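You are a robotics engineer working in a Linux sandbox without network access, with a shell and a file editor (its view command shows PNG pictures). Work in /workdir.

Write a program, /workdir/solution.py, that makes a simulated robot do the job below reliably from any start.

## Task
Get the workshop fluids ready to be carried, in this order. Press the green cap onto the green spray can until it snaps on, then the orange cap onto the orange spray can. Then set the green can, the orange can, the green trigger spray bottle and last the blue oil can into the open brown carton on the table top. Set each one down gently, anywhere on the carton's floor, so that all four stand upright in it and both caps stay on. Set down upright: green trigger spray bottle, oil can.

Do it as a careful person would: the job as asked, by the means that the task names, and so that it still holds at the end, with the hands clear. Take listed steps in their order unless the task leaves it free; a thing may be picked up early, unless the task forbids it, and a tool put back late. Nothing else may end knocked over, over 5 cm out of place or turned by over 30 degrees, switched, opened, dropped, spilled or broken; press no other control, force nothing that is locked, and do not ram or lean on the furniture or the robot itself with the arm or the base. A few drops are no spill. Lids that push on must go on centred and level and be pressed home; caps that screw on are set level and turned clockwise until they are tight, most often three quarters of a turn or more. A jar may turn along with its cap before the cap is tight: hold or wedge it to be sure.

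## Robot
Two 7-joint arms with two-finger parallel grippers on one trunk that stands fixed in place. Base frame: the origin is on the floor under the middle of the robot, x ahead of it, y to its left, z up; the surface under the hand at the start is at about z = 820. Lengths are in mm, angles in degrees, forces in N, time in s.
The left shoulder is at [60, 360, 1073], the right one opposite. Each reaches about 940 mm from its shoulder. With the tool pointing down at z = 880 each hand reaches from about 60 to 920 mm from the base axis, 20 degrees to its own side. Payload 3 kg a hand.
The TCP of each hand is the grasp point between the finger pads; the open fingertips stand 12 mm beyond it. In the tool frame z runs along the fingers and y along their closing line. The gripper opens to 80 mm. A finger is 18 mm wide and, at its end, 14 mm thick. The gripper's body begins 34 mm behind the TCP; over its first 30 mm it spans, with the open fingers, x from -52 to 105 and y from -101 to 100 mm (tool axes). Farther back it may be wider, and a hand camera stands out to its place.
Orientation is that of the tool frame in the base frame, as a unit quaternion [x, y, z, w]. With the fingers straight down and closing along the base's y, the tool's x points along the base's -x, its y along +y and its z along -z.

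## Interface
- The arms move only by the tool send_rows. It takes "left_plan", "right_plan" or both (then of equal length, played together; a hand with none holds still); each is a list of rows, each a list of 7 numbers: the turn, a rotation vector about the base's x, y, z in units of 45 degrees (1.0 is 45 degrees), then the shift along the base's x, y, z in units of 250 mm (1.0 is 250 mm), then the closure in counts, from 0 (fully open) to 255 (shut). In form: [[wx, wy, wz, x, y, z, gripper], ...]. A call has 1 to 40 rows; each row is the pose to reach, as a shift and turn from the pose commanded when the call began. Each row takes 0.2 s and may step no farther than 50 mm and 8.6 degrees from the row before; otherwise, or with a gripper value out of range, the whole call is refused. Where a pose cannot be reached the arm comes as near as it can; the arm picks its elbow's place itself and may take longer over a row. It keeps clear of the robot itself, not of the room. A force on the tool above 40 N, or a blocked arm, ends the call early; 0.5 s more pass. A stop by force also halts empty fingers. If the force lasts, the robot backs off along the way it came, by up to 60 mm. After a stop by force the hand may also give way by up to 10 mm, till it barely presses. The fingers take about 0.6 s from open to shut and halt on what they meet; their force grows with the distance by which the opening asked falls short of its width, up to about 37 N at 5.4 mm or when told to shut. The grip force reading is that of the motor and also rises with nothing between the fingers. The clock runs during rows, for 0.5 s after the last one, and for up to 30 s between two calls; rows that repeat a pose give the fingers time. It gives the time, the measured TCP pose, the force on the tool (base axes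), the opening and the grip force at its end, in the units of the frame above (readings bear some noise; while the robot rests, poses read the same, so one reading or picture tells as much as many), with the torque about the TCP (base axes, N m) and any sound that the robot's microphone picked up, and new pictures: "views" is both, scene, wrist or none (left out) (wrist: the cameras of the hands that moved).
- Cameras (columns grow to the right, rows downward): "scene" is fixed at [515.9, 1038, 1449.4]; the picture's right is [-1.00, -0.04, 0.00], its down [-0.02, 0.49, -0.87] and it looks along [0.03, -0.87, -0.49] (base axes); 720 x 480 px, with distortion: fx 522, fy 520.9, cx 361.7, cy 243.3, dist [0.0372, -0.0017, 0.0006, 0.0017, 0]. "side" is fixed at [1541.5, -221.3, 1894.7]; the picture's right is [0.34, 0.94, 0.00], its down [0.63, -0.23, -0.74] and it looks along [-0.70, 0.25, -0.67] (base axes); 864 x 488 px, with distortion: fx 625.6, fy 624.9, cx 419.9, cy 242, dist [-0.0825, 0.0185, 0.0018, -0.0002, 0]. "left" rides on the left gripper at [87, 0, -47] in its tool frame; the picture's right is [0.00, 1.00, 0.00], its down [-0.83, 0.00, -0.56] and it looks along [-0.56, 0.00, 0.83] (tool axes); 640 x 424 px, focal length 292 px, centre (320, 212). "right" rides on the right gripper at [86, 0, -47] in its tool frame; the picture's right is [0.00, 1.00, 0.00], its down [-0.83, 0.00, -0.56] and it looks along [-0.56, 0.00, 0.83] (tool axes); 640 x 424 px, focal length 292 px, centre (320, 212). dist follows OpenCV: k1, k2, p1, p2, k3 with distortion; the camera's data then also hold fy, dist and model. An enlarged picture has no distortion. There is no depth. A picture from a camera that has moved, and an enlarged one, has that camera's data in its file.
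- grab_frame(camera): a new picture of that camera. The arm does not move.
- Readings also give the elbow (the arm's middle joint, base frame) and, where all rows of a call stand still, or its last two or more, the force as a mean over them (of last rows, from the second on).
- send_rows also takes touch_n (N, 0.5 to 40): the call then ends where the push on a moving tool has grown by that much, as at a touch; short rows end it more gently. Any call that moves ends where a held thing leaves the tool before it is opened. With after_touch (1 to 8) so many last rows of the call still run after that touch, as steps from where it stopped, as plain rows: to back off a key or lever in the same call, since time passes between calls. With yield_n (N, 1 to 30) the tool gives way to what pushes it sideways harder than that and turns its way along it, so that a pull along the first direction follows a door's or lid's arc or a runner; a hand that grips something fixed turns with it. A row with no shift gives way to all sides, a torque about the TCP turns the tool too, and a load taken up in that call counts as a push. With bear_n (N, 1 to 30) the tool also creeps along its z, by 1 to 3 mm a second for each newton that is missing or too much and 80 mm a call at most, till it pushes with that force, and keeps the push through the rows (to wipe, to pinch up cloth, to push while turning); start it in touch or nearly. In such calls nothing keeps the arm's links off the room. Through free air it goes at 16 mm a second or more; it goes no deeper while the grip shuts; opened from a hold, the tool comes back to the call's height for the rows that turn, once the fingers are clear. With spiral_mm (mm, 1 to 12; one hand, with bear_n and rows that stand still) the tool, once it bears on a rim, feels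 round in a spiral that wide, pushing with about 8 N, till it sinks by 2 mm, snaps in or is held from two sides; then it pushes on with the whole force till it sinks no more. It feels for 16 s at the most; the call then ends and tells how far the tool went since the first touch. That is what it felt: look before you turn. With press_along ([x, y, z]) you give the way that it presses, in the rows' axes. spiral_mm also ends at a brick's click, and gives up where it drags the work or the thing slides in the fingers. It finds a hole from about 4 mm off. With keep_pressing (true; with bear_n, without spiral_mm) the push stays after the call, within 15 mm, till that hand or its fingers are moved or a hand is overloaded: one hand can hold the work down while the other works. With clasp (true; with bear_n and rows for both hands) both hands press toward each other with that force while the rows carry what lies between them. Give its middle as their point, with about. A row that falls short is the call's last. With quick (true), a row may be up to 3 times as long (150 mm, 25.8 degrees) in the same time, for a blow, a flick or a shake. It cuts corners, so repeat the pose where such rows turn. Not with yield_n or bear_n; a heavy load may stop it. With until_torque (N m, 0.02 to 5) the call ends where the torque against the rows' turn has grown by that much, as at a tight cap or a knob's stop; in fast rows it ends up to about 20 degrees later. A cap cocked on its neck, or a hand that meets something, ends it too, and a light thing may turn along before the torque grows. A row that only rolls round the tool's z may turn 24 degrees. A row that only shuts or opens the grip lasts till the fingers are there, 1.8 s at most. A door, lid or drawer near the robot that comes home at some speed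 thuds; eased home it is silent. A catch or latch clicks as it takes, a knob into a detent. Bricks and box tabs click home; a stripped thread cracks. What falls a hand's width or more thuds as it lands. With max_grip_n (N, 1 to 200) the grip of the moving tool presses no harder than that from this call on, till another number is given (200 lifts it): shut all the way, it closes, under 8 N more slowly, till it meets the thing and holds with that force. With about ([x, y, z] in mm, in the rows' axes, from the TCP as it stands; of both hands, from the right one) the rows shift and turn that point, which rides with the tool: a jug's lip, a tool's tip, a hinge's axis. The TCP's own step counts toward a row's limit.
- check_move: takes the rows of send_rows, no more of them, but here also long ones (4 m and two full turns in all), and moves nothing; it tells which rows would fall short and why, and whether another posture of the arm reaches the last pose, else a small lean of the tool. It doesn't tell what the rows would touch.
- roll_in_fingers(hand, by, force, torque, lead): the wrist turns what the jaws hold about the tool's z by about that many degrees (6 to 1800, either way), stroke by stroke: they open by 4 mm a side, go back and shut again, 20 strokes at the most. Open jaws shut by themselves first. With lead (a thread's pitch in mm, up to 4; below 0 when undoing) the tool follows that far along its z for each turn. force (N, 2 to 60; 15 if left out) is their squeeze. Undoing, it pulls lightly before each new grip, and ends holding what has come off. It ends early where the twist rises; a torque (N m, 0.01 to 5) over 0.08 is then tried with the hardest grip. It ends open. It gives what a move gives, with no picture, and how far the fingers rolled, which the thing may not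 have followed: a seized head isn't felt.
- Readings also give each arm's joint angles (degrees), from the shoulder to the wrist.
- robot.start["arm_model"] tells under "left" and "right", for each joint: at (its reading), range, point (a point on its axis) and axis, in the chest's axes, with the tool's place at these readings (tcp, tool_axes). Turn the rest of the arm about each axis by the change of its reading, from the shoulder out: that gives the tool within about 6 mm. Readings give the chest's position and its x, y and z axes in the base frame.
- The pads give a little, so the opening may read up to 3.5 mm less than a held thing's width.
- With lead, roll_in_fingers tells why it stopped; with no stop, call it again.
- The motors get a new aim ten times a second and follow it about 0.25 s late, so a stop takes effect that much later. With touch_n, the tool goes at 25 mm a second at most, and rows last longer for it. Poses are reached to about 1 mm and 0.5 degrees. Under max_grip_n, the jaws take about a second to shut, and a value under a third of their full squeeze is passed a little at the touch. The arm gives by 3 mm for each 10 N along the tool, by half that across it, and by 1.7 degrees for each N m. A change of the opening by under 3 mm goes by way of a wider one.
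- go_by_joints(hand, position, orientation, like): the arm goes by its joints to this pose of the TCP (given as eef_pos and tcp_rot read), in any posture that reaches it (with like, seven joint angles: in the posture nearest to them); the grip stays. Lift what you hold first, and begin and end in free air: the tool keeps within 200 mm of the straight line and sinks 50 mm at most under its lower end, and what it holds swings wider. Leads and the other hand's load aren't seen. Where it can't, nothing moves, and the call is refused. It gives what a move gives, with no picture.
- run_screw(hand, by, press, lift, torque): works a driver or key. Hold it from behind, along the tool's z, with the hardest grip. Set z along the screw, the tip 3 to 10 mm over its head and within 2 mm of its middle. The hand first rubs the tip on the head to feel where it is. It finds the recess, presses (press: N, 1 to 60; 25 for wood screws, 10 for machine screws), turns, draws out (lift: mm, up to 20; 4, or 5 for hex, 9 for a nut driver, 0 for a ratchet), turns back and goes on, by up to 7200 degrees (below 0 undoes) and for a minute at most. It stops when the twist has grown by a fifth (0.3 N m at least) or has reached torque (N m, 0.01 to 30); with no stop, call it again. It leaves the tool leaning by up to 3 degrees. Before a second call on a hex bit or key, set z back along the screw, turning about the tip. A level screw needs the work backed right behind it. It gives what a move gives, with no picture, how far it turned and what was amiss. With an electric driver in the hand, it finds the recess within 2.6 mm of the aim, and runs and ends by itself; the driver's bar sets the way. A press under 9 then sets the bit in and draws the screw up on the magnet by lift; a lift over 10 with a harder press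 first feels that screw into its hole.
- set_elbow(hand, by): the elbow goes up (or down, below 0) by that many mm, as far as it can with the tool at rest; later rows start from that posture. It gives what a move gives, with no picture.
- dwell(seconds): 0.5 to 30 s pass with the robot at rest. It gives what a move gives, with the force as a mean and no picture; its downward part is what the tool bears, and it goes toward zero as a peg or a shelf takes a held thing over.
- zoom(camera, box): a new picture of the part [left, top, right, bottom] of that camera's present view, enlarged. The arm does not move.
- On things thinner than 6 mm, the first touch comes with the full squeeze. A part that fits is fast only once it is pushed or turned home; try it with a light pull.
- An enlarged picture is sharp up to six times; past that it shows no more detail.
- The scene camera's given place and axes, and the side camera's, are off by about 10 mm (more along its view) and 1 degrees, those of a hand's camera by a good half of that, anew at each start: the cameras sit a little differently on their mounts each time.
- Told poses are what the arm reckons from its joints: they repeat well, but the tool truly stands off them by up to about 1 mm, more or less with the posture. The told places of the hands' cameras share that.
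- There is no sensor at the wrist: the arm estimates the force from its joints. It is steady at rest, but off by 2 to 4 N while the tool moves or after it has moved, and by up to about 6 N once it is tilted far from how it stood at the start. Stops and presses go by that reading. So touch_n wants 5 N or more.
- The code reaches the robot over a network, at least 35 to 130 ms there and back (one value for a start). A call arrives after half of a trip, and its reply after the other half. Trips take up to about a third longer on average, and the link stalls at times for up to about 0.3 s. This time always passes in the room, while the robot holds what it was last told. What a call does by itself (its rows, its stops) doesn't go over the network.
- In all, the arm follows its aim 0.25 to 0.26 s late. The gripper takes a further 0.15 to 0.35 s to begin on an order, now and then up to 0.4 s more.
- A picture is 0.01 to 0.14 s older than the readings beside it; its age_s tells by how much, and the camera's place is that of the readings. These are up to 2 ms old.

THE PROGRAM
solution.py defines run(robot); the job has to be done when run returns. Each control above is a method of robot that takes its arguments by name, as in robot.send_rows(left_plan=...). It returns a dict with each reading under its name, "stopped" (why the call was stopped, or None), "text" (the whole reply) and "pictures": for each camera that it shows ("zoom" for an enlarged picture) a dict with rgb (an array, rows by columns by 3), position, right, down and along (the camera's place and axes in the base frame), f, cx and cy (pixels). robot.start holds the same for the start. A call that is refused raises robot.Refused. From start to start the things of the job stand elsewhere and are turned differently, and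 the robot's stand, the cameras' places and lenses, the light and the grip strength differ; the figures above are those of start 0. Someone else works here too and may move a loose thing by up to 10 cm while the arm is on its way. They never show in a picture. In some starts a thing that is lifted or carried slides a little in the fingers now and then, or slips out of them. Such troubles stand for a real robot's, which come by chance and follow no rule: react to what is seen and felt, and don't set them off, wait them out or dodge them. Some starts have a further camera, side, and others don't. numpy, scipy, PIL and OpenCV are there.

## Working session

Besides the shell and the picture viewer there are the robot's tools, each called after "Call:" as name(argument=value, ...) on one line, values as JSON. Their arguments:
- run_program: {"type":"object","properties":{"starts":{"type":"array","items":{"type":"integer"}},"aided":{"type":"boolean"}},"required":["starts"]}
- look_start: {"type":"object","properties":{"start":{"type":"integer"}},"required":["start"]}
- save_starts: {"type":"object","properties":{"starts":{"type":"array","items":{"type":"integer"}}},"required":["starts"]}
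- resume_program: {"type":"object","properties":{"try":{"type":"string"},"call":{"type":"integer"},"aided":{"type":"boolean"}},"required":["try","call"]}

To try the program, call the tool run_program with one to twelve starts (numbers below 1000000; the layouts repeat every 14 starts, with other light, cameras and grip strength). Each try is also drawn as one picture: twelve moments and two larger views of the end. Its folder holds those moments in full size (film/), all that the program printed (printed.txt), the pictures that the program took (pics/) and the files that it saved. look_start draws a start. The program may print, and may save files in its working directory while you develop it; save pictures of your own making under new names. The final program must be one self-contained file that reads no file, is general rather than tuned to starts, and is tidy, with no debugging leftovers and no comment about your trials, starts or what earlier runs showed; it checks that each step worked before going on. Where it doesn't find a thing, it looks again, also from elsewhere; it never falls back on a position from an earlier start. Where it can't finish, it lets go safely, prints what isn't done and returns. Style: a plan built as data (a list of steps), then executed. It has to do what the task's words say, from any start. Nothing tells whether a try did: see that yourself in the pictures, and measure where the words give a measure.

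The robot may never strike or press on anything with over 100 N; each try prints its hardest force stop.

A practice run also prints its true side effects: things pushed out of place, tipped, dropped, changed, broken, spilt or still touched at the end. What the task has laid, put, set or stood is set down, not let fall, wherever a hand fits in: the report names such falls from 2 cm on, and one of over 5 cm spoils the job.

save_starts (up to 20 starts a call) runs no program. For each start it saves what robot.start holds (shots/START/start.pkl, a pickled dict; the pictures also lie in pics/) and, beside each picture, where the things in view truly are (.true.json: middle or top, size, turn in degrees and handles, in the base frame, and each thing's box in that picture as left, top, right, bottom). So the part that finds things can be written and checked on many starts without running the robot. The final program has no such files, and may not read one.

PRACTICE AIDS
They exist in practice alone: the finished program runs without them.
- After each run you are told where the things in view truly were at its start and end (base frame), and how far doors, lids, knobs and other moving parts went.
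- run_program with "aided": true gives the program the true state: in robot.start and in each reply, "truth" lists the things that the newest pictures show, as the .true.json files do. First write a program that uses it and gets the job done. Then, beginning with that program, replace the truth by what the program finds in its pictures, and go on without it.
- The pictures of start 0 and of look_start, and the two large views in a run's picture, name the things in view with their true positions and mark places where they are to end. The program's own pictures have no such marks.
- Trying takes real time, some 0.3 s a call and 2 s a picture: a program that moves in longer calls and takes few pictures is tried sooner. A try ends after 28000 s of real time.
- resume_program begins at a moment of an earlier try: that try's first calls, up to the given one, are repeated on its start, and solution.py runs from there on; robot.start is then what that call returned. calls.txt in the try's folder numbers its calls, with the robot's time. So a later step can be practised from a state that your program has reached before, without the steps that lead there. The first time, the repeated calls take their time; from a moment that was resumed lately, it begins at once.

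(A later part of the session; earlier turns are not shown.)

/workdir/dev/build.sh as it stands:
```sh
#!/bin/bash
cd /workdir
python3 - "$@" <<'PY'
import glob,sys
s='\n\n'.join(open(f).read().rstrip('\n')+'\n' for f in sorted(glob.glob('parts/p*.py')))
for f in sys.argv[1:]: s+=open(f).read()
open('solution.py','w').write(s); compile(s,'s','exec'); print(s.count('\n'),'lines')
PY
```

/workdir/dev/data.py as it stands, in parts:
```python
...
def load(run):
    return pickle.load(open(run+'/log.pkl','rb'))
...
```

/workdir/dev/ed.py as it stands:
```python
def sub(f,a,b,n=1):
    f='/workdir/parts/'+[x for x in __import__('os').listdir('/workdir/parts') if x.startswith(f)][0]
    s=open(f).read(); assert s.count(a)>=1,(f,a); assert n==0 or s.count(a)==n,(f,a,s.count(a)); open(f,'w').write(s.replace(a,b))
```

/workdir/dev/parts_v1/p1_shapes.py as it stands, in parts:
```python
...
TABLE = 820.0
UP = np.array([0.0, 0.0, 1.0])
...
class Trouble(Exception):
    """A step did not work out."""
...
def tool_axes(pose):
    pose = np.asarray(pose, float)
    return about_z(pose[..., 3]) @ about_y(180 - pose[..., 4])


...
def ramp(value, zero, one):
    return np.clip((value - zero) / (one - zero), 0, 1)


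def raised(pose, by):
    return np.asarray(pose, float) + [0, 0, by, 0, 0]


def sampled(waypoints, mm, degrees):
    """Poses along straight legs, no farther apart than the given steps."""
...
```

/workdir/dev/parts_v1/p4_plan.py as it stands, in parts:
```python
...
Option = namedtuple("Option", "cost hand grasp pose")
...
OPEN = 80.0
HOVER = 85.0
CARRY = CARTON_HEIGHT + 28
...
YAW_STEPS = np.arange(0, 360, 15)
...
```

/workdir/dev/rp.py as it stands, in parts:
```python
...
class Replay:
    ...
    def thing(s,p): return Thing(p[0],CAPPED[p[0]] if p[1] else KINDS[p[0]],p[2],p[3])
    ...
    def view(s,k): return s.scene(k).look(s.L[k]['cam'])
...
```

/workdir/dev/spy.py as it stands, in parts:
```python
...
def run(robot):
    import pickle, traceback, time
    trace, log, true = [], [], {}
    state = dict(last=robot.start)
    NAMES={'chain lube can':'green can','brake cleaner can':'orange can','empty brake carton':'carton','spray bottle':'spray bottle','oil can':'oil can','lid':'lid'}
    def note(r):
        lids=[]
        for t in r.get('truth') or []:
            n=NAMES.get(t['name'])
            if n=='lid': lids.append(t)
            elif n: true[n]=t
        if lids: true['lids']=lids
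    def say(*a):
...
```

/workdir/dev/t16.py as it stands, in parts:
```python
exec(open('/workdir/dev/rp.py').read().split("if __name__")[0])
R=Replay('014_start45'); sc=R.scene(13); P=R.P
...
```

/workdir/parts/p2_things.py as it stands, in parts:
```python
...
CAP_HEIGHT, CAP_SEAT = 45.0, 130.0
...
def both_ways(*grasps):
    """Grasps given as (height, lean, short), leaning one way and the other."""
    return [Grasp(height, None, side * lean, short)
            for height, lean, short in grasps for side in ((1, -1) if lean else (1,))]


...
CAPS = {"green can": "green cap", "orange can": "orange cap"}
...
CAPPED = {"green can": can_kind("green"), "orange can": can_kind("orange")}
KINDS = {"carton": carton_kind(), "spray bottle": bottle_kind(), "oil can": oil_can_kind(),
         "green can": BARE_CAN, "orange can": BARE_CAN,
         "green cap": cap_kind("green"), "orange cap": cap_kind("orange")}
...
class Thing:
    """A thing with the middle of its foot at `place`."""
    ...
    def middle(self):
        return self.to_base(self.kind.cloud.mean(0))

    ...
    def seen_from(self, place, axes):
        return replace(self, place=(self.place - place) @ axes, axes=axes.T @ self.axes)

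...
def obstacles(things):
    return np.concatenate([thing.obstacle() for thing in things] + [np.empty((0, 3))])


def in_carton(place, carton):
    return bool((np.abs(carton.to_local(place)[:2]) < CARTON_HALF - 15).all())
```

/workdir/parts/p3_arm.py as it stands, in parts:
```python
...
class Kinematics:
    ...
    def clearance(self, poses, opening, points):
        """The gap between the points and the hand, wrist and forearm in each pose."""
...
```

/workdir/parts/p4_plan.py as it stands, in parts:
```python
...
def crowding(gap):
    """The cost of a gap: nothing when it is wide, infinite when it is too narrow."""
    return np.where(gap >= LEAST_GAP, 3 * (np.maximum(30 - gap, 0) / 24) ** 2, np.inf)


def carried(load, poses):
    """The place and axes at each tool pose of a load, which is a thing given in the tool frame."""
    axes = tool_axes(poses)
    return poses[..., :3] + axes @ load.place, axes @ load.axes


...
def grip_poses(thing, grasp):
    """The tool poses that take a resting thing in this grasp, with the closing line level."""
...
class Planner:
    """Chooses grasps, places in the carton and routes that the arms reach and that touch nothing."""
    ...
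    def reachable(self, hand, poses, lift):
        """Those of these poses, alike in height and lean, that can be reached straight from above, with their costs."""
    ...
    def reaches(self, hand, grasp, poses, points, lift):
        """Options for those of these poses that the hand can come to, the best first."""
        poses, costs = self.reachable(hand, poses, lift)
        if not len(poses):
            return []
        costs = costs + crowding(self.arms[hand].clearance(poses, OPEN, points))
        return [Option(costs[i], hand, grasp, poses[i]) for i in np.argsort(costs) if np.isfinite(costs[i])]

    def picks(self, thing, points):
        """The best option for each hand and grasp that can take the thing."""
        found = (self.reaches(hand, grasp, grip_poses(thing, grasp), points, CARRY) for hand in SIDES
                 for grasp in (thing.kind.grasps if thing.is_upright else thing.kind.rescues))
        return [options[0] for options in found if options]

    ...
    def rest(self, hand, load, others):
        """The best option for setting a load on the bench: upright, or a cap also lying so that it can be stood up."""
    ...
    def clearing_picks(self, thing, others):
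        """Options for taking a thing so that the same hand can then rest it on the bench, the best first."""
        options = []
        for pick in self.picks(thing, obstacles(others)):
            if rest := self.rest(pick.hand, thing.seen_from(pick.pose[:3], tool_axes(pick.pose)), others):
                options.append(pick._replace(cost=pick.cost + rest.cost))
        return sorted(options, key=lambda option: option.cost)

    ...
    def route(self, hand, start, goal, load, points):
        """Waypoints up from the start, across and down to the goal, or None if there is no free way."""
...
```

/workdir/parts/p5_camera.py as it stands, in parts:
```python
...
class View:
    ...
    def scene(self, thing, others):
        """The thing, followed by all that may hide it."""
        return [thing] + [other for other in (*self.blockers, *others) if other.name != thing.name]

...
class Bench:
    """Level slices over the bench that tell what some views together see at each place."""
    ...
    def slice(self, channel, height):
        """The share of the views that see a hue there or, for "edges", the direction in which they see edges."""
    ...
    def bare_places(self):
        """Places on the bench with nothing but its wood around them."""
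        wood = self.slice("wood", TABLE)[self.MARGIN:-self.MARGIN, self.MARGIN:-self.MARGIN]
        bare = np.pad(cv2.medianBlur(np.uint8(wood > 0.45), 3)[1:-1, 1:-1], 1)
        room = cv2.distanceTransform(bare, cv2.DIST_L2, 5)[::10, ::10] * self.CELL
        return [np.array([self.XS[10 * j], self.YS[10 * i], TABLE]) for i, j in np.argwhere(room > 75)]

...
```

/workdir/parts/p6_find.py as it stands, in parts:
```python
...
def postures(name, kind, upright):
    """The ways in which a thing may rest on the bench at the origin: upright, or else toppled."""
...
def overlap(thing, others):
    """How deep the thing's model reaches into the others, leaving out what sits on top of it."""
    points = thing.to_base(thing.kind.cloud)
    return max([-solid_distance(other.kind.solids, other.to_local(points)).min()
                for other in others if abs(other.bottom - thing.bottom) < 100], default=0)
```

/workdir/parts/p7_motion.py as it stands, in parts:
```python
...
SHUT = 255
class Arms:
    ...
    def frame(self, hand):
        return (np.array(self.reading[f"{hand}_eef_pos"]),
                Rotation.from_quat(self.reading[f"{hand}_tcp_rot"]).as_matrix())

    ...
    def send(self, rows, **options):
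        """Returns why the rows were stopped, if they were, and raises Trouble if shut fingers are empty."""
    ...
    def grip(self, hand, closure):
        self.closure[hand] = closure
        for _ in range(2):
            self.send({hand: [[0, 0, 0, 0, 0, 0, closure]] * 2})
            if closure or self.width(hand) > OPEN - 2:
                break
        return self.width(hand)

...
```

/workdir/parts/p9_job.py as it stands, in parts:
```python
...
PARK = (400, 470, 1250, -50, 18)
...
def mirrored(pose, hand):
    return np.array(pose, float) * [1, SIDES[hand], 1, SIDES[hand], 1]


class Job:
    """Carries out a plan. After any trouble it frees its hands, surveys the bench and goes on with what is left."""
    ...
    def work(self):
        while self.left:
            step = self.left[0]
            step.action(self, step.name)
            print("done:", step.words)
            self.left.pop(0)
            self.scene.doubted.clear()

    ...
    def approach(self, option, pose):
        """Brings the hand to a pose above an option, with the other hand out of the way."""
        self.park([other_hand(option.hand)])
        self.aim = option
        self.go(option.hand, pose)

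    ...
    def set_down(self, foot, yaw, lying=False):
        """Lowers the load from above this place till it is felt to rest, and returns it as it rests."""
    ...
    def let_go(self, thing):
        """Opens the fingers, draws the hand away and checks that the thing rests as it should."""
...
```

```bash
cd /workdir/dev; python3 - <<'E'
from ed import sub
sub('p2','''# A grasp gives, for the upright thing, the height on its axis at which the fingers aim, the tool's yaw
# against the thing's (None on a round thing), the tool's lean, and how far the TCP stays short of the axis.
Grasp = namedtuple("Grasp", "height yaw lean short", defaults=[0])''','''# A grasp gives, for the upright thing, the height on its axis at which the fingers aim, the tool's yaw
# against the thing's (None on a round thing), the tool's lean, and how far the TCP stays short of the axis.
# On a lying thing the yaw turns the hand further, so that it can also take a cap by its two ends.
Grasp = namedtuple("Grasp", "height yaw lean short", defaults=[0])''')
sub('p2','''    rescues = both_ways((31, 32, 0), (30, 58, 6), (22, 90, 7), (15, 122, 6), (14, 148, 0))
''','''    rescues = both_ways((31, 32, 0), (30, 58, 6), (22, 90, 7), (15, 122, 6), (14, 148, 0), (22, 165, 0), (25, 180, 0))
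    rescues += [Grasp(CAP_HEIGHT / 2, yaw, lean, 21) for yaw in (90, -90) for lean in (90, 115, -115)]
''')
sub('p4','''def upright_grasp(load):
    """The grasp in which the load stands upright."""
    lean = np.degrees(np.arctan2(-load.axes[0, 2], -load.axes[2, 2]))
    upright = Thing(load.name, load.kind, *carried(load, np.array([0, 0, 0, 0, lean])))
    return Grasp(-upright.place[2], None if load.kind.round else -upright.yaw, lean)


def pose_over(load, foot, yaw, lying=False):
    """The tool pose with this yaw that stands the load upright with its foot there, or lays it there."""
    lean = upright_grasp(load).lean
    pose = np.array([0, 0, 0, yaw, lean - lying * np.copysign(90, lean)])
    pose[:3] = foot + lying * load.kind.width / 2 * UP - carried(load, pose)[0]
    return pose
''','''def carried_to(load, pose):
    return Thing(load.name, load.kind, *carried(load, np.asarray(pose, float)))


def by_its_ends(load):
    return abs(load.axes[1, 2]) > 0.7


def upright_grasp(load):
    """The grasp in which the load stands upright."""
    lean = 90 if by_its_ends(load) else np.degrees(np.arctan2(-load.axes[0, 2], -load.axes[2, 2]))
    upright = carried_to(load, [0, 0, 0, 0, lean])
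    return Grasp(-upright.place[2], None if load.kind.round else -upright.yaw, lean)


def pose_over(load, foot, yaw, tilt=0):
    """The tool pose with this yaw that rests the load at this place, upright or with this tilt."""
    lean = upright_grasp(load).lean
    pose = np.array([0, 0, 0, yaw, lean - np.copysign(tilt, lean)])
    there = carried_to(load, pose)
    pose[:3] = foot - [*there.place[:2], there.bottom if tilt else there.place[2]]
    return pose
''')
sub('p4','''    if thing.is_round:
        yaws = np.arange(0, 360, 5)
    elif thing.is_upright:
        yaws = [thing.yaw + grasp.yaw]
    else:
        yaws = [np.degrees(np.arctan2(thing.axes[1, 2], thing.axes[0, 2])) + 180 * (grasp.lean < 0)]
''','''    if thing.is_round:
        yaws = np.arange(0, 360, 5)
    elif thing.is_upright:
        yaws = [thing.yaw + grasp.yaw]
    else:
        yaws = [np.degrees(np.arctan2(thing.axes[1, 2], thing.axes[0, 2])) + 180 * (grasp.lean < 0) + (grasp.yaw or 0)]
''')
sub('p4','''        found = (self.reaches(hand, grasp, grip_poses(thing, grasp), points, CARRY) for hand in SIDES
                 for grasp in (thing.kind.grasps if thing.is_upright else thing.kind.rescues))
''','''        grasps = thing.kind.grasps if thing.is_upright else thing.kind.rescues
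        found = (self.reaches(hand, grasp, grip_poses(thing, grasp), points, CARRY)
                 for hand in SIDES for grasp in grasps if grasp.yaw is None or not thing.is_round)
''')
sub('p4','''        """The best option for setting a load on the bench: upright, or a cap also lying so that it can be stood up."""
        arm, points, grasp, options = self.arms[hand], obstacles(others), upright_grasp(load), []
        for lying in (False, True) if load.name in CAPS.values() and abs(grasp.lean) > 70 else (False,):
            poses = np.array([pose_over(load, 0 * UP, yaw, lying) for yaw in YAW_STEPS])
            for place in self.bare_places:
                nearness = 3 * ramp(np.linalg.norm((points - place)[:, :2], axis=1).min(initial=999), 220, 40)
                options += [Option(cost + nearness + 5 * lying, hand, grasp, pose)
                            for pose, cost in zip(*self.reachable(hand, poses + [*place, 0, 0], HOVER))]
        best = NO_OPTION
        for option in sorted(options, key=lambda option: option.cost)[:150]:
            if option.cost < best.cost - 0.3:
                there = Thing(load.name, load.kind, *carried(load, option.pose))
                cost = option.cost + crowding(min(arm.clearance(option.pose, OPEN, points)[0],
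                                                  clearance(load.kind.solids, there.place, there.axes, points)[0]))
                if cost < best.cost and not there.is_upright:
                    cost += min((pick.cost for pick in self.picks(there, points) if abs(pick.grasp.lean) < 70),
                                default=np.inf) / 2
''','''        """The best option for setting a load on the bench, as nearly upright as the grasp allows."""
        arm, points, grasp, options = self.arms[hand], obstacles(others), upright_grasp(load), []
        tilt = 90 * int((abs(grasp.lean) + 25) // 90) if load.name in CAPS.values() else 0
        poses = np.array([pose_over(load, 0 * UP, yaw, tilt) for yaw in YAW_STEPS])
        for place in self.bare_places:
            nearness = 3 * ramp(np.linalg.norm((points - place)[:, :2], axis=1).min(initial=999), 220, 40)
            options += [Option(cost + nearness + tilt / 15, hand, grasp, pose)
                        for pose, cost in zip(*self.reachable(hand, poses + [*place, 0, 0], HOVER))]
        best = NO_OPTION
        for option in sorted(options, key=lambda option: option.cost)[:150]:
            if option.cost < best.cost - 0.3:
                there = carried_to(load, option.pose)
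                cost = option.cost + crowding(min(arm.clearance(option.pose, OPEN, points)[0],
                                                  clearance(load.kind.solids, there.place, there.axes, points)[0]))
                if cost < best.cost and tilt:
                    cost += min((pick.cost for pick in self.picks(there, points) if abs(pick.grasp.lean) < tilt - 25),
                                default=np.inf) / 2
''')
sub('p4',"""        floor = TABLE + CARRY + max(upright_grasp(load).height if load else 0, 25)
""","""        floor = TABLE + CARRY + max([25] + [pose[2] - carried_to(load, pose).bottom for pose in (start, goal) if load])
""")
sub('p9',"""        if abs(arms.grip(hand, SHUT) - planned.kind.width) > 6:
            raise Trouble(f"the {name} is not in the fingers as it should be")
        thing, (place, axes) = scene.things[name], arms.frame(hand)
""","""        width = arms.grip(hand, SHUT)
        thing, (place, axes) = scene.things[name], arms.frame(hand)
        if abs(width - (CAP_HEIGHT if by_its_ends(thing.seen_from(place, axes)) else thing.kind.width)) > 6:
            raise Trouble(f"the {name} is not in the fingers as it should be")
""")
sub('p9','def set_down(self, foot, yaw, lying=False):','def set_down(self, foot, yaw, tilt=0):')
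sub('p9','pose = pose_over(scene.load, foot, yaw, lying)','pose = pose_over(scene.load, foot, yaw, tilt)')
sub('p9','thing = thing if lying else replace','thing = thing if tilt else replace')
sub('p9','there = Thing(scene.load.name, scene.load.kind, *carried(scene.load, spot.pose))','there = carried_to(scene.load, spot.pose)')
sub('p9','spot.pose[3], not there.is_upright))','spot.pose[3], 90 * round(there.tilt / 90)))')
E
cat t14.py; ls cache | head; ls ../runs/012_start28 ../runs/014_start48
```

```text
exec(open('rp.py').read().split("if __name__")[0])
ims=[]
for run in sorted(glob.glob('/workdir/runs/01[23]_*'))[:14]:
    R=Replay(run.split('/')[-1]); V=[R.view(k) for k in range(12)]; B=Bench(V)
    w=B.slice('wood',TABLE)[48:-48,48:-48]; im=np.uint8(w*255)[...,None].repeat(3,2); im[w<.45,0]=120
    H=B.bare_places()
    for h in H: cv2.circle(im,(int((h[0]-150)/5),int((h[1]+780)/5)),2,(0,0,255),-1)
    ims.append(cv2.resize(im[::-1],None,fx=1.3,fy=1.3)); print(len(H),end=' ')
cv2.imwrite('m1.png',np.vstack([np.hstack(ims[:7]),np.hstack(ims[7:])]))
008_start14.cam
008_start14.pkl
008_start15.cam
008_start15.pkl
008_start16.cam
008_start16.pkl
008_start17.cam
008_start17.pkl
009_start18.cam
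009_start18.pkl
../runs/012_start28:
calls.txt
film
film.png
log.pkl
pics
printed.txt
solution.py
trace.txt

../runs/014_start48:
calls.txt
film
film.png
log.pkl
pics
printed.txt
solution.py
trace.txt
```

```bash
cd /workdir; export OPENBLAS_NUM_THREADS=1; cat > dev/t17.py <<'E'
exec(open('/workdir/dev/rp.py').read().split("if __name__")[0])
import os
what=sys.argv[1]; N=int(sys.argv[2]); rng=np.random.default_rng(1); lay=[int(a) for a in sys.argv[3:]] or range(14)
tot=ok=0
for s in lay:
    run=sorted(glob.glob('/workdir/runs/01[23]_*'))[s].split('/')[-1]
    f=f'/workdir/dev/cache/bare{s}.pkl'
    if not os.path.exists(f):
        R=Replay(run); B=Bench([R.view(k) for k in range(12)]); D=pickle.load(open(f'/workdir/runs/{run}/log.pkl','rb'))
        pickle.dump((B.bare_places(),R.L[12]['things'],D['start'],B.slice('wood',TABLE)[48:-48,48:-48]),open(f,'wb'))
    bare,th,st,wood=pickle.load(open(f,'rb')); P=Planner(st)
    W0={p[0]:Thing(p[0],KINDS[p[0]],p[2],p[3]) for p in th}; P.bare_places=[b for b in bare if not in_carton(b,W0['carton'])]
    out=f'{s:2d} ({len(P.bare_places)}) '
    for n in range(N):
        W=dict(W0); c=['green','orange'][n%2]
        if what in('lying','flipped'): name=c+' cap'; a,b=W[name].place,W[c+' can'].place; kind=KINDS[name]
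        else:
            for cc in CAPS: W.pop(CAPS[cc]); W[cc]=replace(W[cc],kind=CAPPED[cc])
            name=c+' can' if what=='can' else 'spray bottle'; a,b=W[name].place,W['carton'].place; kind=W[name].kind
        others=[t for k,t in W.items() if k!=name]
        Ps=[p for p in postures(name,kind,False) if (p.tilt>135)==(what=='flipped')]
        while 1:
            p=Ps[rng.integers(len(Ps))]; at=a+(b-a)*rng.random()+np.r_[rng.normal(0,70,2),0]; t=replace(p,place=p.place+[at[0],at[1],0])
            i,j=int((at[1]+780)/5),int((at[0]-150)/5)
            if overlap(t,others)<0 and wood[max(i-8,0):i+9,max(j-8,0):j+9].max()>.5 and at[0]>min(x.place[0] for x in W0.values())-20: break
        t0=time.time(); chain=''; gap=-overlap(t,others); inc=in_carton(t.middle,W['carton'])
        for k in range(5):
            if t.is_upright: break
            o=P.clearing_picks(t,others)
            if not o: chain+='X' if P.picks(t,obstacles(others)) else 'x'; break
            o=o[0]; load=t.seen_from(o.pose[:3],tool_axes(o.pose)); r=P.rest(o.hand,load,others)
            park=mirrored(PARK,o.hand); chain+=f'{o.grasp.lean:.0f}'+('e' if o.grasp.yaw else '')+','
            if P.route(o.hand,park,raised(o.pose,HOVER),None,obstacles(others+[t])) is None: chain+='R1'; break
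            if P.route(o.hand,raised(o.pose,30),raised(r.pose,HOVER),load,obstacles(others)) is None: chain+='R2'; break
            t=carried_to(load,r.pose)
        tot+=1; ok+=t.is_upright; out+=f"| {chain}{'' if t.is_upright else f' g{gap:.0f}'+'c'*inc+str(at[:2].round())} {time.time()-t0:.0f}s"
    print(out,flush=True)
print(what,ok,tot)
E
(timeout 560 python3 dev/t17.py lying 6 > dev/o1.txt 2>&1 &  timeout 560 python3 dev/t17.py flipped 3 13 12 11 10 9 8 7 6 5 4 3 2 1 0 > dev/o2.txt 2>&1; wait); cat dev/o1.txt dev/o2.txt
```

```text
 0 (55) | 115e,32, 7s| -115e,32, 9s| X g6[ 731. -213.] 0s| -58, 3s| 90e,32, 9s| -58, 2s
 1 (48) | 90e,32, 3s| 122,32, 3s| -90,32, 2s| x g7[457. 116.] 0s| -58, 4s| 90e,90e,90e,90e,90e, g70[449. 264.] 11s
 2 (47) | -122,90e,90e,90e,90e, g64[ 359. -221.] 14s| -148,32, 7s| x g27[ 360. -258.] 0s| -58, 0s| -115e,32, 5s| -148,32, 9s
 3 (33) | 32, 1s| x g11[687. 266.] 0s| x g8[ 777. -234.] 0s| -58, 3s| 90e,90e,90e,90e,90e, g110[ 635. -308.] 15s| 90e,-58, 14s
 4 (41) | 90,-58, 9s| 90,-58, 5s| 115e,-58, 7s| x g8[567. 368.] 0s| -115e,-58, 8s| x g32[622. 237.] 0s
 5 (52) | 90e,-58, 10s| x g25[592. 308.] 0s| -58, 3s| -58,R2 g5[713. 306.] 3s| 90e,-58, 13s| x g15[504. 309.] 0s
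 6 (77) | 90e,32, 17s| x g18[520. 314.] 0s| x g4[ 675. -319.] 0s| x g55[503. 257.] 0s| -115e,-58, 10s| x g20[461. 208.] 0s
 7 (35) | -90,-58, 4s| 115e,32, 18s| x g20[ 707. -341.] 0s| x g4[617. 290.] 0s| 90,32, 8s| 90e,32, 19s
 8 (56) | 90e,-58, 4s| -115e,32, 18s| x g30[ 394. -140.] 0s| 32, 1s| x g21[ 550. -301.] 0s| -115e,-58, 15s
 9 (44) | 90e,32, 10s| -58, 2s| x g30[ 819. -474.] 0s| x g33[607. 409.] 0s| 90e,32, 11s| x g21[605. 218.] 0s
10 (55) | -58, 7s| -115e,90e,90e,90e,90e, g25[453. 391.] 30s| -58, 6s| 90e,90e,90e,90e,90e, g92[474. 279.] 31s| x g22[ 699. -398.] 0s| 90e,90e,90e,90e,90e, g41[497. 311.] 30s
11 (39) | 32, 1s| 115e,-58, 3s| -58, 0s| x g54[711.  97.] 0s| -122,-58, 5s| 32, 0s
12 (35) | 90e,90e,90e,90e,90e, g59[ 635. -397.] 14s| -58, 14s| 90e,-58, 4s| 90,-58, 26s| -90,-58, 4s| 90e,-58, 24s
13 (35) | -58, 3s| x g22[605. 354.] 0s| 32, 1s| x g26[610. 341.] 0s| 115e,32, 5s| -115e,-58, 3s
lying 52 84
13 (35) | 122,32, 10s| 122,32, 6s| -148,-58, 9s
12 (35) | 122,90e,90e,90e,90e, g82[ 649. -409.] 15s| 122,90,-58, 48s| 180,122,90e,90e,90e, g50[ 820. -421.] 13s
11 (39) | -148,-58, 10s| 122,90e,-58, 14s| 122,32, 12s
10 (55) | 122,32, 16s| x g12[548. 338.] 1s| -148,32, 15s
 9 (44) | -148,-58, 10s| -148,32, 6s| -148,-58, 10s
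 8 (56) | 122,32, 16s| -148,-58, 27s| x g14[ 612. -208.] 1s
 7 (35) | -148,-58, 5s| -148,-58, 21s| -148,-58, 9s
 6 (77) | -148,-58, 20s| 122,32, 11s| -148,-58, 17s
 5 (52) | -148,-58, 16s| X g56[626. 253.] 1s| -148,-58, 13s
 4 (41) | -148,-58, 10s| x g23[622. 237.] 1s| 122,90e,32, 15s
 3 (33) | 122,90e,90e,90e,90e, g49[ 527. -265.] 16s| 122,90e,90e,90e,90e, g22[643. 265.] 17s| x g25[ 727. -218.] 1s
 2 (47) | 122,90e,90e,90e,90e, g35[ 382. -234.] 26s| x g2[737. 121.] 1s| 122,90e,90e,90e,90e, g20[ 360. -408.] 12s
 1 (48) | 122,32, 4s| 122,90e,32, 13s| -148,32, 4s
 0 (55) | 122,-58, 4s| 165,122,32, 19s| -148,-58, 13s
flipped 30 42
```

```bash
cd /workdir/dev; export OPENBLAS_NUM_THREADS=1; python3 - <<'E'
from ed import sub
sub('p4','cost + nearness + tilt / 15','cost + nearness + tilt')
E
cd ..; (timeout 560 python3 dev/t17.py lying 6 1 2 3 10 12 > dev/o1.txt 2>&1;  timeout 400 python3 dev/t17.py can 4 >> dev/o1.txt 2>&1 ) & (timeout 260 python3 dev/t17.py flipped 3 12 3 2 > dev/o2.txt 2>&1; timeout 300 python3 dev/t17.py bottle 4 >> dev/o2.txt 2>&1 ); wait; cat dev/o1.txt dev/o2.txt
```

```text
 1 (48) | 115e,90e,90e,90e,90e, g14[ 641. -540.] 9s| 32, 5s| X g14[ 572. -389.] 0s| 90e,90e,90e,90e,90e, g53[395. 294.] 11s| 90e,90e,90e,90e,90e, g34[ 539. -398.] 9s| -115e,-58, 6s
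 2 (47) | 115e,32, 3s| -122,32, 10s| 90e,32, 8s| x g5[674. 164.] 0s| -115e,32, 7s| -148,32, 6s
 3 (33) | 122,90e,90e,90e,90e, g33[ 783. -368.] 11s| 115e,32, 13s| -58, 1s| x g63[614. 235.] 0s| x g10[ 740. -209.] 0s| x g9[620. 157.] 0s
10 (55) | -58, 3s| x g5[523. 345.] 0s| 90e,-58, 14s| x g34[545. 324.] 0s| 32, 0s| -58, 0s
12 (35) | 90e,90e,90e,90e,90e, g137[ 669. -463.] 14s| 90e,32, 18s| 90,32, 5s| 90,-58, 19s| 115e,-58, 3s| 115e,-58, 9s
lying 18 30
 0 (55) | x g1c[814. -15.] 0s| -90, 0s| x g4[812. -65.] 0s| x g17[728. 341.] 0s
 1 (48) | -90, 0s| -58, 0s| -58, 0s| 58, 0s
 2 (47) | -90, 0s| x g2c[705. -34.] 0s| -58, 0s| x g2c[684. -47.] 0s
 3 (33) | -58, 0s| X g22[749. 269.] 0s| -58, 0s| -90, 0s
 4 (41) | x g129[ 862. -332.] 0s| 58, 0s| x g21[ 901. -167.] 0s| 58, 0s
 5 (52) | x g18[ 780. -224.] 0s| x g70[553. 419.] 0s| -90, 0s| x g33c[807. -29.] 0s
 6 (77) | x g2c[594.  71.] 0s| x g29c[584. -25.] 0s| -90, 0s| x g56[494. 281.] 0s
 7 (35) | x g11c[749.  34.] 0s| x g10c[733. 111.] 0s| X g195[ 744. -397.] 0s| -58, 0s
 8 (56) | 58, 0s| x g56[448. 285.] 0s| x g2c[ 596. -105.] 0s| 58,R2 g12[488. 265.] 1s
 9 (44) | -90, 0s| x g5c[789. -39.] 0s| -90, 0s| x g38[692. 289.] 0s
10 (55) | x g54[ 863. -226.] 0s| x g7[551. 253.] 0s| -90, 0s| X g60[500. 308.] 0s
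11 (39) | -90, 0s| x g46[708. 150.] 0s| 58, 0s| x g36[829.  50.] 0s
12 (35) | -90,R2 g208[ 810. -530.] 1s| -58, 0s| -90, 0s| -90, 0s
13 (35) | x g33[ 893. -312.] 0s| x g31[735. 218.] 0s| x g16c[742. -14.] 0s| x g33[699. 199.] 0s
can 24 56
12 (35) | 122,90e,90e,90e,90e, g50[ 806. -430.] 14s| 122,90,-58, 48s| 122,90e,90e,90e,90e, g132[ 689. -461.] 13s
 3 (33) | -148,90e,90e,90e,90e, g56[ 694. -287.] 13s| -148,90e,90e,90e,90e, g65[583. 269.] 19s| -148,90e,90e,90e,90e, g75[ 675. -297.] 13s
 2 (47) | 122,90e,90e,90e,90e, g58[ 388. -134.] 26s| -148,32, 8s| 122,90e,90e,90e,90e, g25[ 385. -244.] 19s
flipped 2 9
 0 (55) | x g0[657. 132.] 0s| x g4[573. 111.] 0s| x g30[547. 169.] 0s| x g14[613. 153.] 0s
 1 (48) | x g25c[646. -30.] 0s| -88, 0s| x g15[458.  61.] 0s| 88, 0s
 2 (47) | x g2c[629. -38.] 0s| x g15[544. 266.] 0s| 88, 0s| -88, 0s
 3 (33) | x g1[596.  90.] 0s| -88, 0s| -88, 0s| -88, 0s
 4 (41) | x g0[606. -50.] 0s| -88, 0s| x g0c[728.  87.] 0s| x g1[598. 136.] 0s
 5 (52) | x g3c[768.  35.] 0s| 88, 0s| 88, 0s| 88, 0s
 6 (77) | x g24[360. 128.] 0s| 88, 0s| -88, 0s| 88, 0s
 7 (35) | x g2c[772.  95.] 0s| x g41[546. 144.] 0s| x g23c[784.  74.] 0s| 88, 0s
 8 (56) | x g11c[623.   8.] 0s| -88, 0s| 88, 0s| -88, 0s
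 9 (44) | -88, 0s| x g37[579. 206.] 0s| x g13[532. 125.] 0s| x g5c[778.  40.] 0s
10 (55) | -88, 0s| x g0[428. -14.] 0s| 88, 0s| 88, 0s
11 (39) | 88, 0s| -88, 0s| x g4c[640. -58.] 0s| x g1[547.   4.] 0s
12 (35) | x g2[668. -28.] 0s| x g1[615. -62.] 0s| x g0c[ 793. -106.] 0s| x g1c[ 741. -101.] 0s
13 (35) | 88, 0s| x g50[739. 226.] 0s| 88, 0s| x g9[713. 349.] 0s
bottle 26 56
```

```bash
cd /workdir/dev; export OPENBLAS_NUM_THREADS=1; python3 - <<'E'
from ed import sub
sub('p2','''    rescues = both_ways((31, 32, 0), (30, 58, 6), (22, 90, 7), (15, 122, 6), (14, 148, 0), (22, 165, 0), (25, 180, 0))
''','''    rescues = [Grasp(31, None, 32), Grasp(30, None, -58, 6)]
    rescues += both_ways((22, 90, 7), (15, 122, 6), (14, 148, 0), (22, 165, 0), (25, 180, 0))
''')
sub('p2','both_ways((105, 90, 7), (160, 58, 6)))','both_ways((85, 90, 7), (110, 90, 7), (100, 74, 7), (110, 58, 6)))')
sub('p2','both_ways((105, 90, 7), (116, 62, 6)))','both_ways((85, 90, 7), (110, 90, 7), (100, 74, 7), (110, 58, 6)))')
E
cat > exp.py <<'E'


import os
EXP = eval(open('/workdir/dev/exps.txt').read()).get(int(os.getcwd().split('start')[-1]), [])
_execute, _go, _survey, _take = Job.execute, Job.go, Job.survey, Job.take
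def go(self, hand, goal):
    load = self.scene.load if hand == self.scene.holder else None
    for e in EXP:
        if e[0] == 'drop' and load and load.name == e[1]:
            EXP.remove(e)
            start = self.arms.pose(hand)
            poses = sampled([start] + self.planner.route(hand, start, goal, load, obstacles(self.scene.others())), 30, 7)[1:]
            n = max(int(len(poses) * e[2]), 1)
            if n > 6: self.arms.send({hand: self.arms.rows(hand, poses[:n - 4])}); poses, n = poses[n - 4:], 4
            rows = self.arms.rows(hand, poses[:n + 3])
            for r in rows[n - 1:]: r[6] = 0
            print('exp: drop', load.name, poses[n - 1].round())
            self.arms.send({hand: rows}); self.arms.grip(hand, SHUT); self.arms.grip(hand, SHUT)
    _go(self, hand, goal)
def topple(job, name, steps):
    for grasp, tilt in steps:
        sc = job.scene; t = sc.things[name]; pts = obstacles(sc.others(name)); best = None
        for hand in SIDES:
            for pick in job.planner.reaches(hand, grasp, grip_poses(t, grasp), pts, CARRY)[:1]:
                load = t.seen_from(pick.pose[:3], tool_axes(pick.pose))
                for b in job.planner.bare_places:
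                    if np.linalg.norm((pts - b)[:, :2], axis=1).min() < 130: continue
                    for o in job.planner.reaches(hand, grasp, np.array([pose_over(load, b, y, tilt) for y in YAW_STEPS]), pts, HOVER)[:1]:
                        th = carried_to(load, o.pose); c = pick.cost + o.cost + np.linalg.norm(th.middle - t.middle) / 200
                        if min(np.linalg.norm(th.middle[:2] - q[:2]) for q in job.planner.bare_places) > 40: continue
                        if tilt == 90 and len(steps) > 1 and not any(job.planner.reaches(h, steps[1][0], grip_poses(th, steps[1][0]), pts, CARRY) for h in SIDES): continue
                        if not best or c < best[0]: best = c, pick, o, b
        if not best: print('exp: cannot topple'); return
        _, pick, o, b = best
        job.take(t, pick); job.approach(o, raised(o.pose, HOVER)); job.let_go(job.set_down(b, o.pose[3], tilt)); print('exp: toppled', name, tilt, b)
    raise Trouble('exp')
def take(self, planned, pick):
    for e in list(EXP):
        if e[0] == 'before' and e[1] == planned.name:
            EXP.remove(e)
            if e[2] == 'lay': topple(self, e[1], [(e[3], 90)])
            if e[2] == 'flip': topple(self, e[1], [(Grasp(31, None, 32), 90), (Grasp(14, None, -148), 180)])
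            if e[2] == 'shift':
                t = self.scene.things[e[3]]; d = np.array([*e[4], 0.])
                self.scene.things[e[3]] = replace(t, place=t.place + d); print('exp: shift', e[3])
                return self.work()
    _take(self, planned, pick)
Job.go, Job.take = go, take
E
cat > exps.txt <<'E'
{1000:[('before','green cap','flip')],
 1001:[('before','orange cap','lay',Grasp(31,None,32)),('before','green can','lay',Grasp(100,None,-90,7))],
 1002:[('drop','green cap',0.4),('drop','orange can',0.6)],
 1003:[('drop','orange cap',0.3),('drop','spray bottle',0.6)],
}
E
cd ..; dev/build.sh dev/spy.py dev/exp.py;  (timeout 200 python3 dev/t17.py lying 6 1 3 12 > dev/o1.txt 2>&1 & timeout 200 python3 dev/t17.py can 4 > dev/o2.txt 2>&1; wait); cat dev/o1.txt dev/o2.txt
```

```text
1814 lines
 1 (48) | 115e,32, 4s| 32, 8s| x g14[ 572. -389.] 0s| 90e,32, 6s| 90e,32, 4s| -115e,-58, 12s
 3 (33) | 90,-58, 6s| 90,-58, 29s| -58, 5s| -122,-58, 7s| 90e,-58, 8s| x g28[641. 258.] 0s
 0 (55) | x g1c[814. -15.] 0s| -90, 0s| x g4[812. -65.] 0s| 74, 0s
 1 (48) | -90, 0s| -74, 1s| -74, 1s| 58, 1s
 2 (47) | 58, 1s| x g2c[705. -34.] 0s| -58, 0s| -90, 0s
 3 (33) | -58, 0s| X g22[749. 269.] 0s| x g0c[ 804. -124.] 0s| -90, 0s
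 4 (41) | x g129[ 862. -332.] 0s| 58, 0s| x g21[ 901. -167.] 0s| 58, 0s
 5 (52) | x g18[ 780. -224.] 0s| 74, 0s| -90, 1s| x g33c[807. -29.] 0s
 6 (77) | x g2c[594.  71.] 0s| x g29c[584. -25.] 0s| -90, 1s| -90, 0s
 7 (35) | x g11c[749.  34.] 0s| x g10c[733. 111.] 0s| 74, 0s| -58, 0s
 8 (56) | 58, 1s| 74, 0s| x g2c[ 596. -105.] 0s| 58, 0s
 9 (44) | -90, 1s| x g5c[789. -39.] 0s| -90, 0s| x g38[692. 289.] 0s
10 (55) | x g54[ 863. -226.] 0s| x g7[551. 253.] 0s| -90, 0s| 74, 0s
11 (39) | -90, 0s| x g46[708. 150.] 0s| 58, 0s| x g36[829.  50.] 0s
12 (35) | -90, 0s| -58, 0s| -90, 0s| 58, 0s
13 (35) | x g33[ 893. -312.] 0s| x g31[735. 218.] 0s| x g16c[742. -14.] 0s| x g33[699. 199.] 0s
can 32 56
```

Call:
run_program(starts=[1000,1001,1002,1003], aided=true)

```text
start 1000: the program ran to its end; ended at 456 s after 262 calls; force stops 0; side effects: none; picture: runs/015_start1000/film.png
truly, at the start (base frame, mm): chain lube can middle [673.0, -381.0, 901.0], turned 89.0 degrees; brake cleaner can middle [519.0, 395.0, 901.0], turned 4.0 degrees; empty brake carton middle [590.0, 9.0, 865.0], turned -90.0 degrees; spray bottle middle [333.0, 101.0, 932.0], turned -73.0 degrees; oil can middle [321.0, -85.0, 913.0], turned 159.0 degrees; thru axle middle [710.0, 283.0, 864.0], turned -41.0 degrees; spray bottle trigger middle [324.0, 130.0, 1000.0], turned to -0.0 degrees (shut 0.0, open 20.0); red rebound knob middle [687.0, 360.0, 839.0], turned to 0.0 degrees (shut 0.0, open 180.0); lid middle [400.0, 259.0, 843.0], turned -90.0 degrees; lid middle [410.0, -241.0, 843.0], turned -90.0 degrees; slide gauge middle [761.0, -101.0, 826.0], turned -90.0 degrees; sliding jaw middle [778.0, -40.0, 828.0], slid to -0.0 (shut 0.0, open 125.0); suspension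 fork middle [894.0, 287.0, 855.0], turned -39.0 degrees
truly, at the end (base frame, mm): chain lube can middle [540.0, 118.0, 904.0], turned 134.0 degrees; brake cleaner can middle [643.0, 93.0, 904.0], turned -166.0 degrees; empty brake carton middle [590.0, 9.0, 865.0], turned -90.0 degrees; spray bottle middle [561.0, 14.0, 935.0], turned -16.0 degrees; oil can middle [587.0, -80.0, 916.0], turned -30.0 degrees
truly, parts that move: spray bottle trigger turns from 0 (shut) to 20 (open) degrees: -0 at the start, -0 to -0 on the way, -0 at the end; red rebound knob turns from 0 (shut) to 180 (open) degrees: 0 at the start, 0 to 0 on the way, 0 at the end; sliding jaw slides from 0 (shut) to 125 (open) mm: -0 at the start, -0 to -0 on the way, -0 at the end
63 exp: toppled green cap 90 [ 350. -380.  820.]
76 trouble: the left hand fell short of its way

start 1001: the program ran to its end; ended at 591 s after 343 calls; force stops 0; side effects: none; picture: runs/015_start1001/film.png
truly, at the start (base frame, mm): chain lube can middle [782.0, -325.0, 901.0], turned -70.0 degrees; brake cleaner can middle [715.0, 305.0, 901.0], turned -95.0 degrees; empty brake carton middle [771.0, 48.0, 865.0], turned -96.0 degrees; spray bottle middle [600.0, 196.0, 932.0], turned 77.0 degrees; oil can middle [526.0, 24.0, 913.0], turned -48.0 degrees; spray bottle trigger middle [593.0, 166.0, 1000.0], turned to -0.0 degrees (shut 0.0, open 20.0); lid middle [600.0, 309.0, 843.0], turned -90.0 degrees; lid middle [610.0, -191.0, 843.0], turned -90.0 degrees
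truly, at the end (base frame, mm): chain lube can middle [810.0, -9.0, 904.0], turned 17.0 degrees; brake cleaner can middle [727.0, 107.0, 904.0], turned -111.0 degrees; empty brake carton middle [771.0, 48.0, 865.0], turned -96.0 degrees; spray bottle middle [819.0, 159.0, 935.0], turned 174.0 degrees; oil can middle [737.0, -7.0, 916.0], turned -126.0 degrees
truly, parts that move: spray bottle trigger turns from 0 (shut) to 20 (open) degrees: -0 at the start, -0 to -0 on the way, -0 at the end; sliding jaw slides from 0 (shut) to 125 (open) mm: 0 at the start, 0 to 0 on the way, 0 at the end; red rebound knob turns from 0 (shut) to 180 (open) degrees: 0 at the start, 0 to 0 on the way, 0 at the end
99 exp: toppled orange cap 90 [550. 420. 820.]
99 trouble: exp
293 exp: toppled green can 90 [ 850. -430.  820.]
293 trouble: exp

start 1002: the program ran to its end; ended at 533 s after 319 calls; force stops 0; side effects: none; picture: runs/015_start1002/film.png
truly, at the start (base frame, mm): chain lube can middle [628.0, -323.0, 901.0], turned -148.0 degrees; brake cleaner can middle [539.0, 222.0, 901.0], turned -178.0 degrees; empty brake carton middle [616.0, -1.0, 865.0], turned -101.0 degrees; spray bottle middle [393.0, 107.0, 932.0], turned 136.0 degrees; oil can middle [394.0, -61.0, 913.0], turned 96.0 degrees; spray bottle trigger middle [415.0, 86.0, 1000.0], turned to -0.0 degrees (shut 0.0, open 20.0); lid middle [460.0, -245.0, 843.0], turned -90.0 degrees; lid middle [450.0, 255.0, 843.0], turned -90.0 degrees; thru axle middle [760.0, 333.0, 864.0], turned -41.0 degrees; red rebound knob middle [737.0, 410.0, 839.0], turned to 0.0 degrees (shut 0.0, open 180.0); slide gauge middle [811.0, -105.0, 826.0], turned -90.0 degrees; parts brush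 middle [860.0, -440.0, 837.0], turned -80.0 degrees
truly, at the end (base frame, mm): chain lube can middle [615.0, -5.0, 904.0], turned -119.0 degrees; brake cleaner can middle [588.0, 116.0, 904.0], turned -121.0 degrees; empty brake carton middle [616.0, -1.0, 865.0], turned -101.0 degrees; spray bottle middle [685.0, 77.0, 935.0], turned 94.0 degrees; oil can middle [595.0, -86.0, 916.0], turned -41.0 degrees
truly, parts that move: spray bottle trigger turns from 0 (shut) to 20 (open) degrees: -0 at the start, -0 to -0 on the way, -0 at the end; red rebound knob turns from 0 (shut) to 180 (open) degrees: 0 at the start, 0 to 0 on the way, 0 at the end; sliding jaw slides from 0 (shut) to 125 (open) mm: 0 at the start, 0 to 0 on the way, 0 at the end
49 exp: drop green cap [ 506. -259.  994.  -35.  -28.]
51 trouble: the right hand has nothing in its fingers
218 exp: drop orange can [ 552.  195. 1089.  -22.    0.]
220 trouble: the left hand has nothing in its fingers
269 trouble: the left hand touched something on its way down

start 1003: the program ran to its end; ended at 522 s after 314 calls; force stops 0; side effects: spray tipped; spray was dropped, not set down; picture: runs/015_start1003/film.png
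truly, at the start (base frame, mm): chain lube can middle [823.0, -388.0, 901.0], turned 94.0 degrees; brake cleaner can middle [698.0, 429.0, 901.0], turned -83.0 degrees; empty brake carton middle [792.0, 40.0, 865.0], turned -88.0 degrees; spray bottle middle [524.0, 166.0, 932.0], turned -18.0 degrees; oil can middle [578.0, -20.0, 913.0], turned 89.0 degrees; spray bottle trigger middle [495.0, 176.0, 1000.0], turned to -0.0 degrees (shut 0.0, open 20.0); lid middle [600.0, 335.0, 843.0], turned -90.0 degrees; lid middle [610.0, -165.0, 843.0], turned -90.0 degrees; thru axle middle [910.0, 383.0, 864.0], turned -41.0 degrees
truly, at the end (base frame, mm): chain lube can middle [843.0, -65.0, 904.0], turned 150.0 degrees; brake cleaner can middle [745.0, -67.0, 904.0], turned -50.0 degrees; empty brake carton middle [792.0, 40.0, 865.0], turned -88.0 degrees; spray bottle middle [517.0, 211.0, 842.0], turned -126.0 degrees; oil can middle [578.0, -20.0, 913.0], turned 89.0 degrees
truly, parts that move: spray bottle trigger turns from 0 (shut) to 20 (open) degrees: -0 at the start, -0 to -0 on the way, -0 at the end; sliding jaw slides from 0 (shut) to 125 (open) mm: -0 at the start, -0 to -0 on the way, -0 at the end; red rebound knob turns from 0 (shut) to 180 (open) degrees: 0 at the start, 0 to 0 on the way, 0 at the end
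86 exp: drop orange cap [601. 336. 963.  50. -15.]
88 trouble: the left hand has nothing in its fingers
256 exp: drop spray bottle [ 685.  154. 1146. -105.  -15.]
258 trouble: the left hand has nothing in its fingers
298 trouble: cannot find the spray bottle
352 trouble: cannot find the spray bottle
403 trouble: cannot find the spray bottle
454 trouble: cannot find the spray bottle
504 trouble: cannot find the spray bottle
522 not done: set the spray bottle into the carton
522 not done: set the oil can into the carton
```

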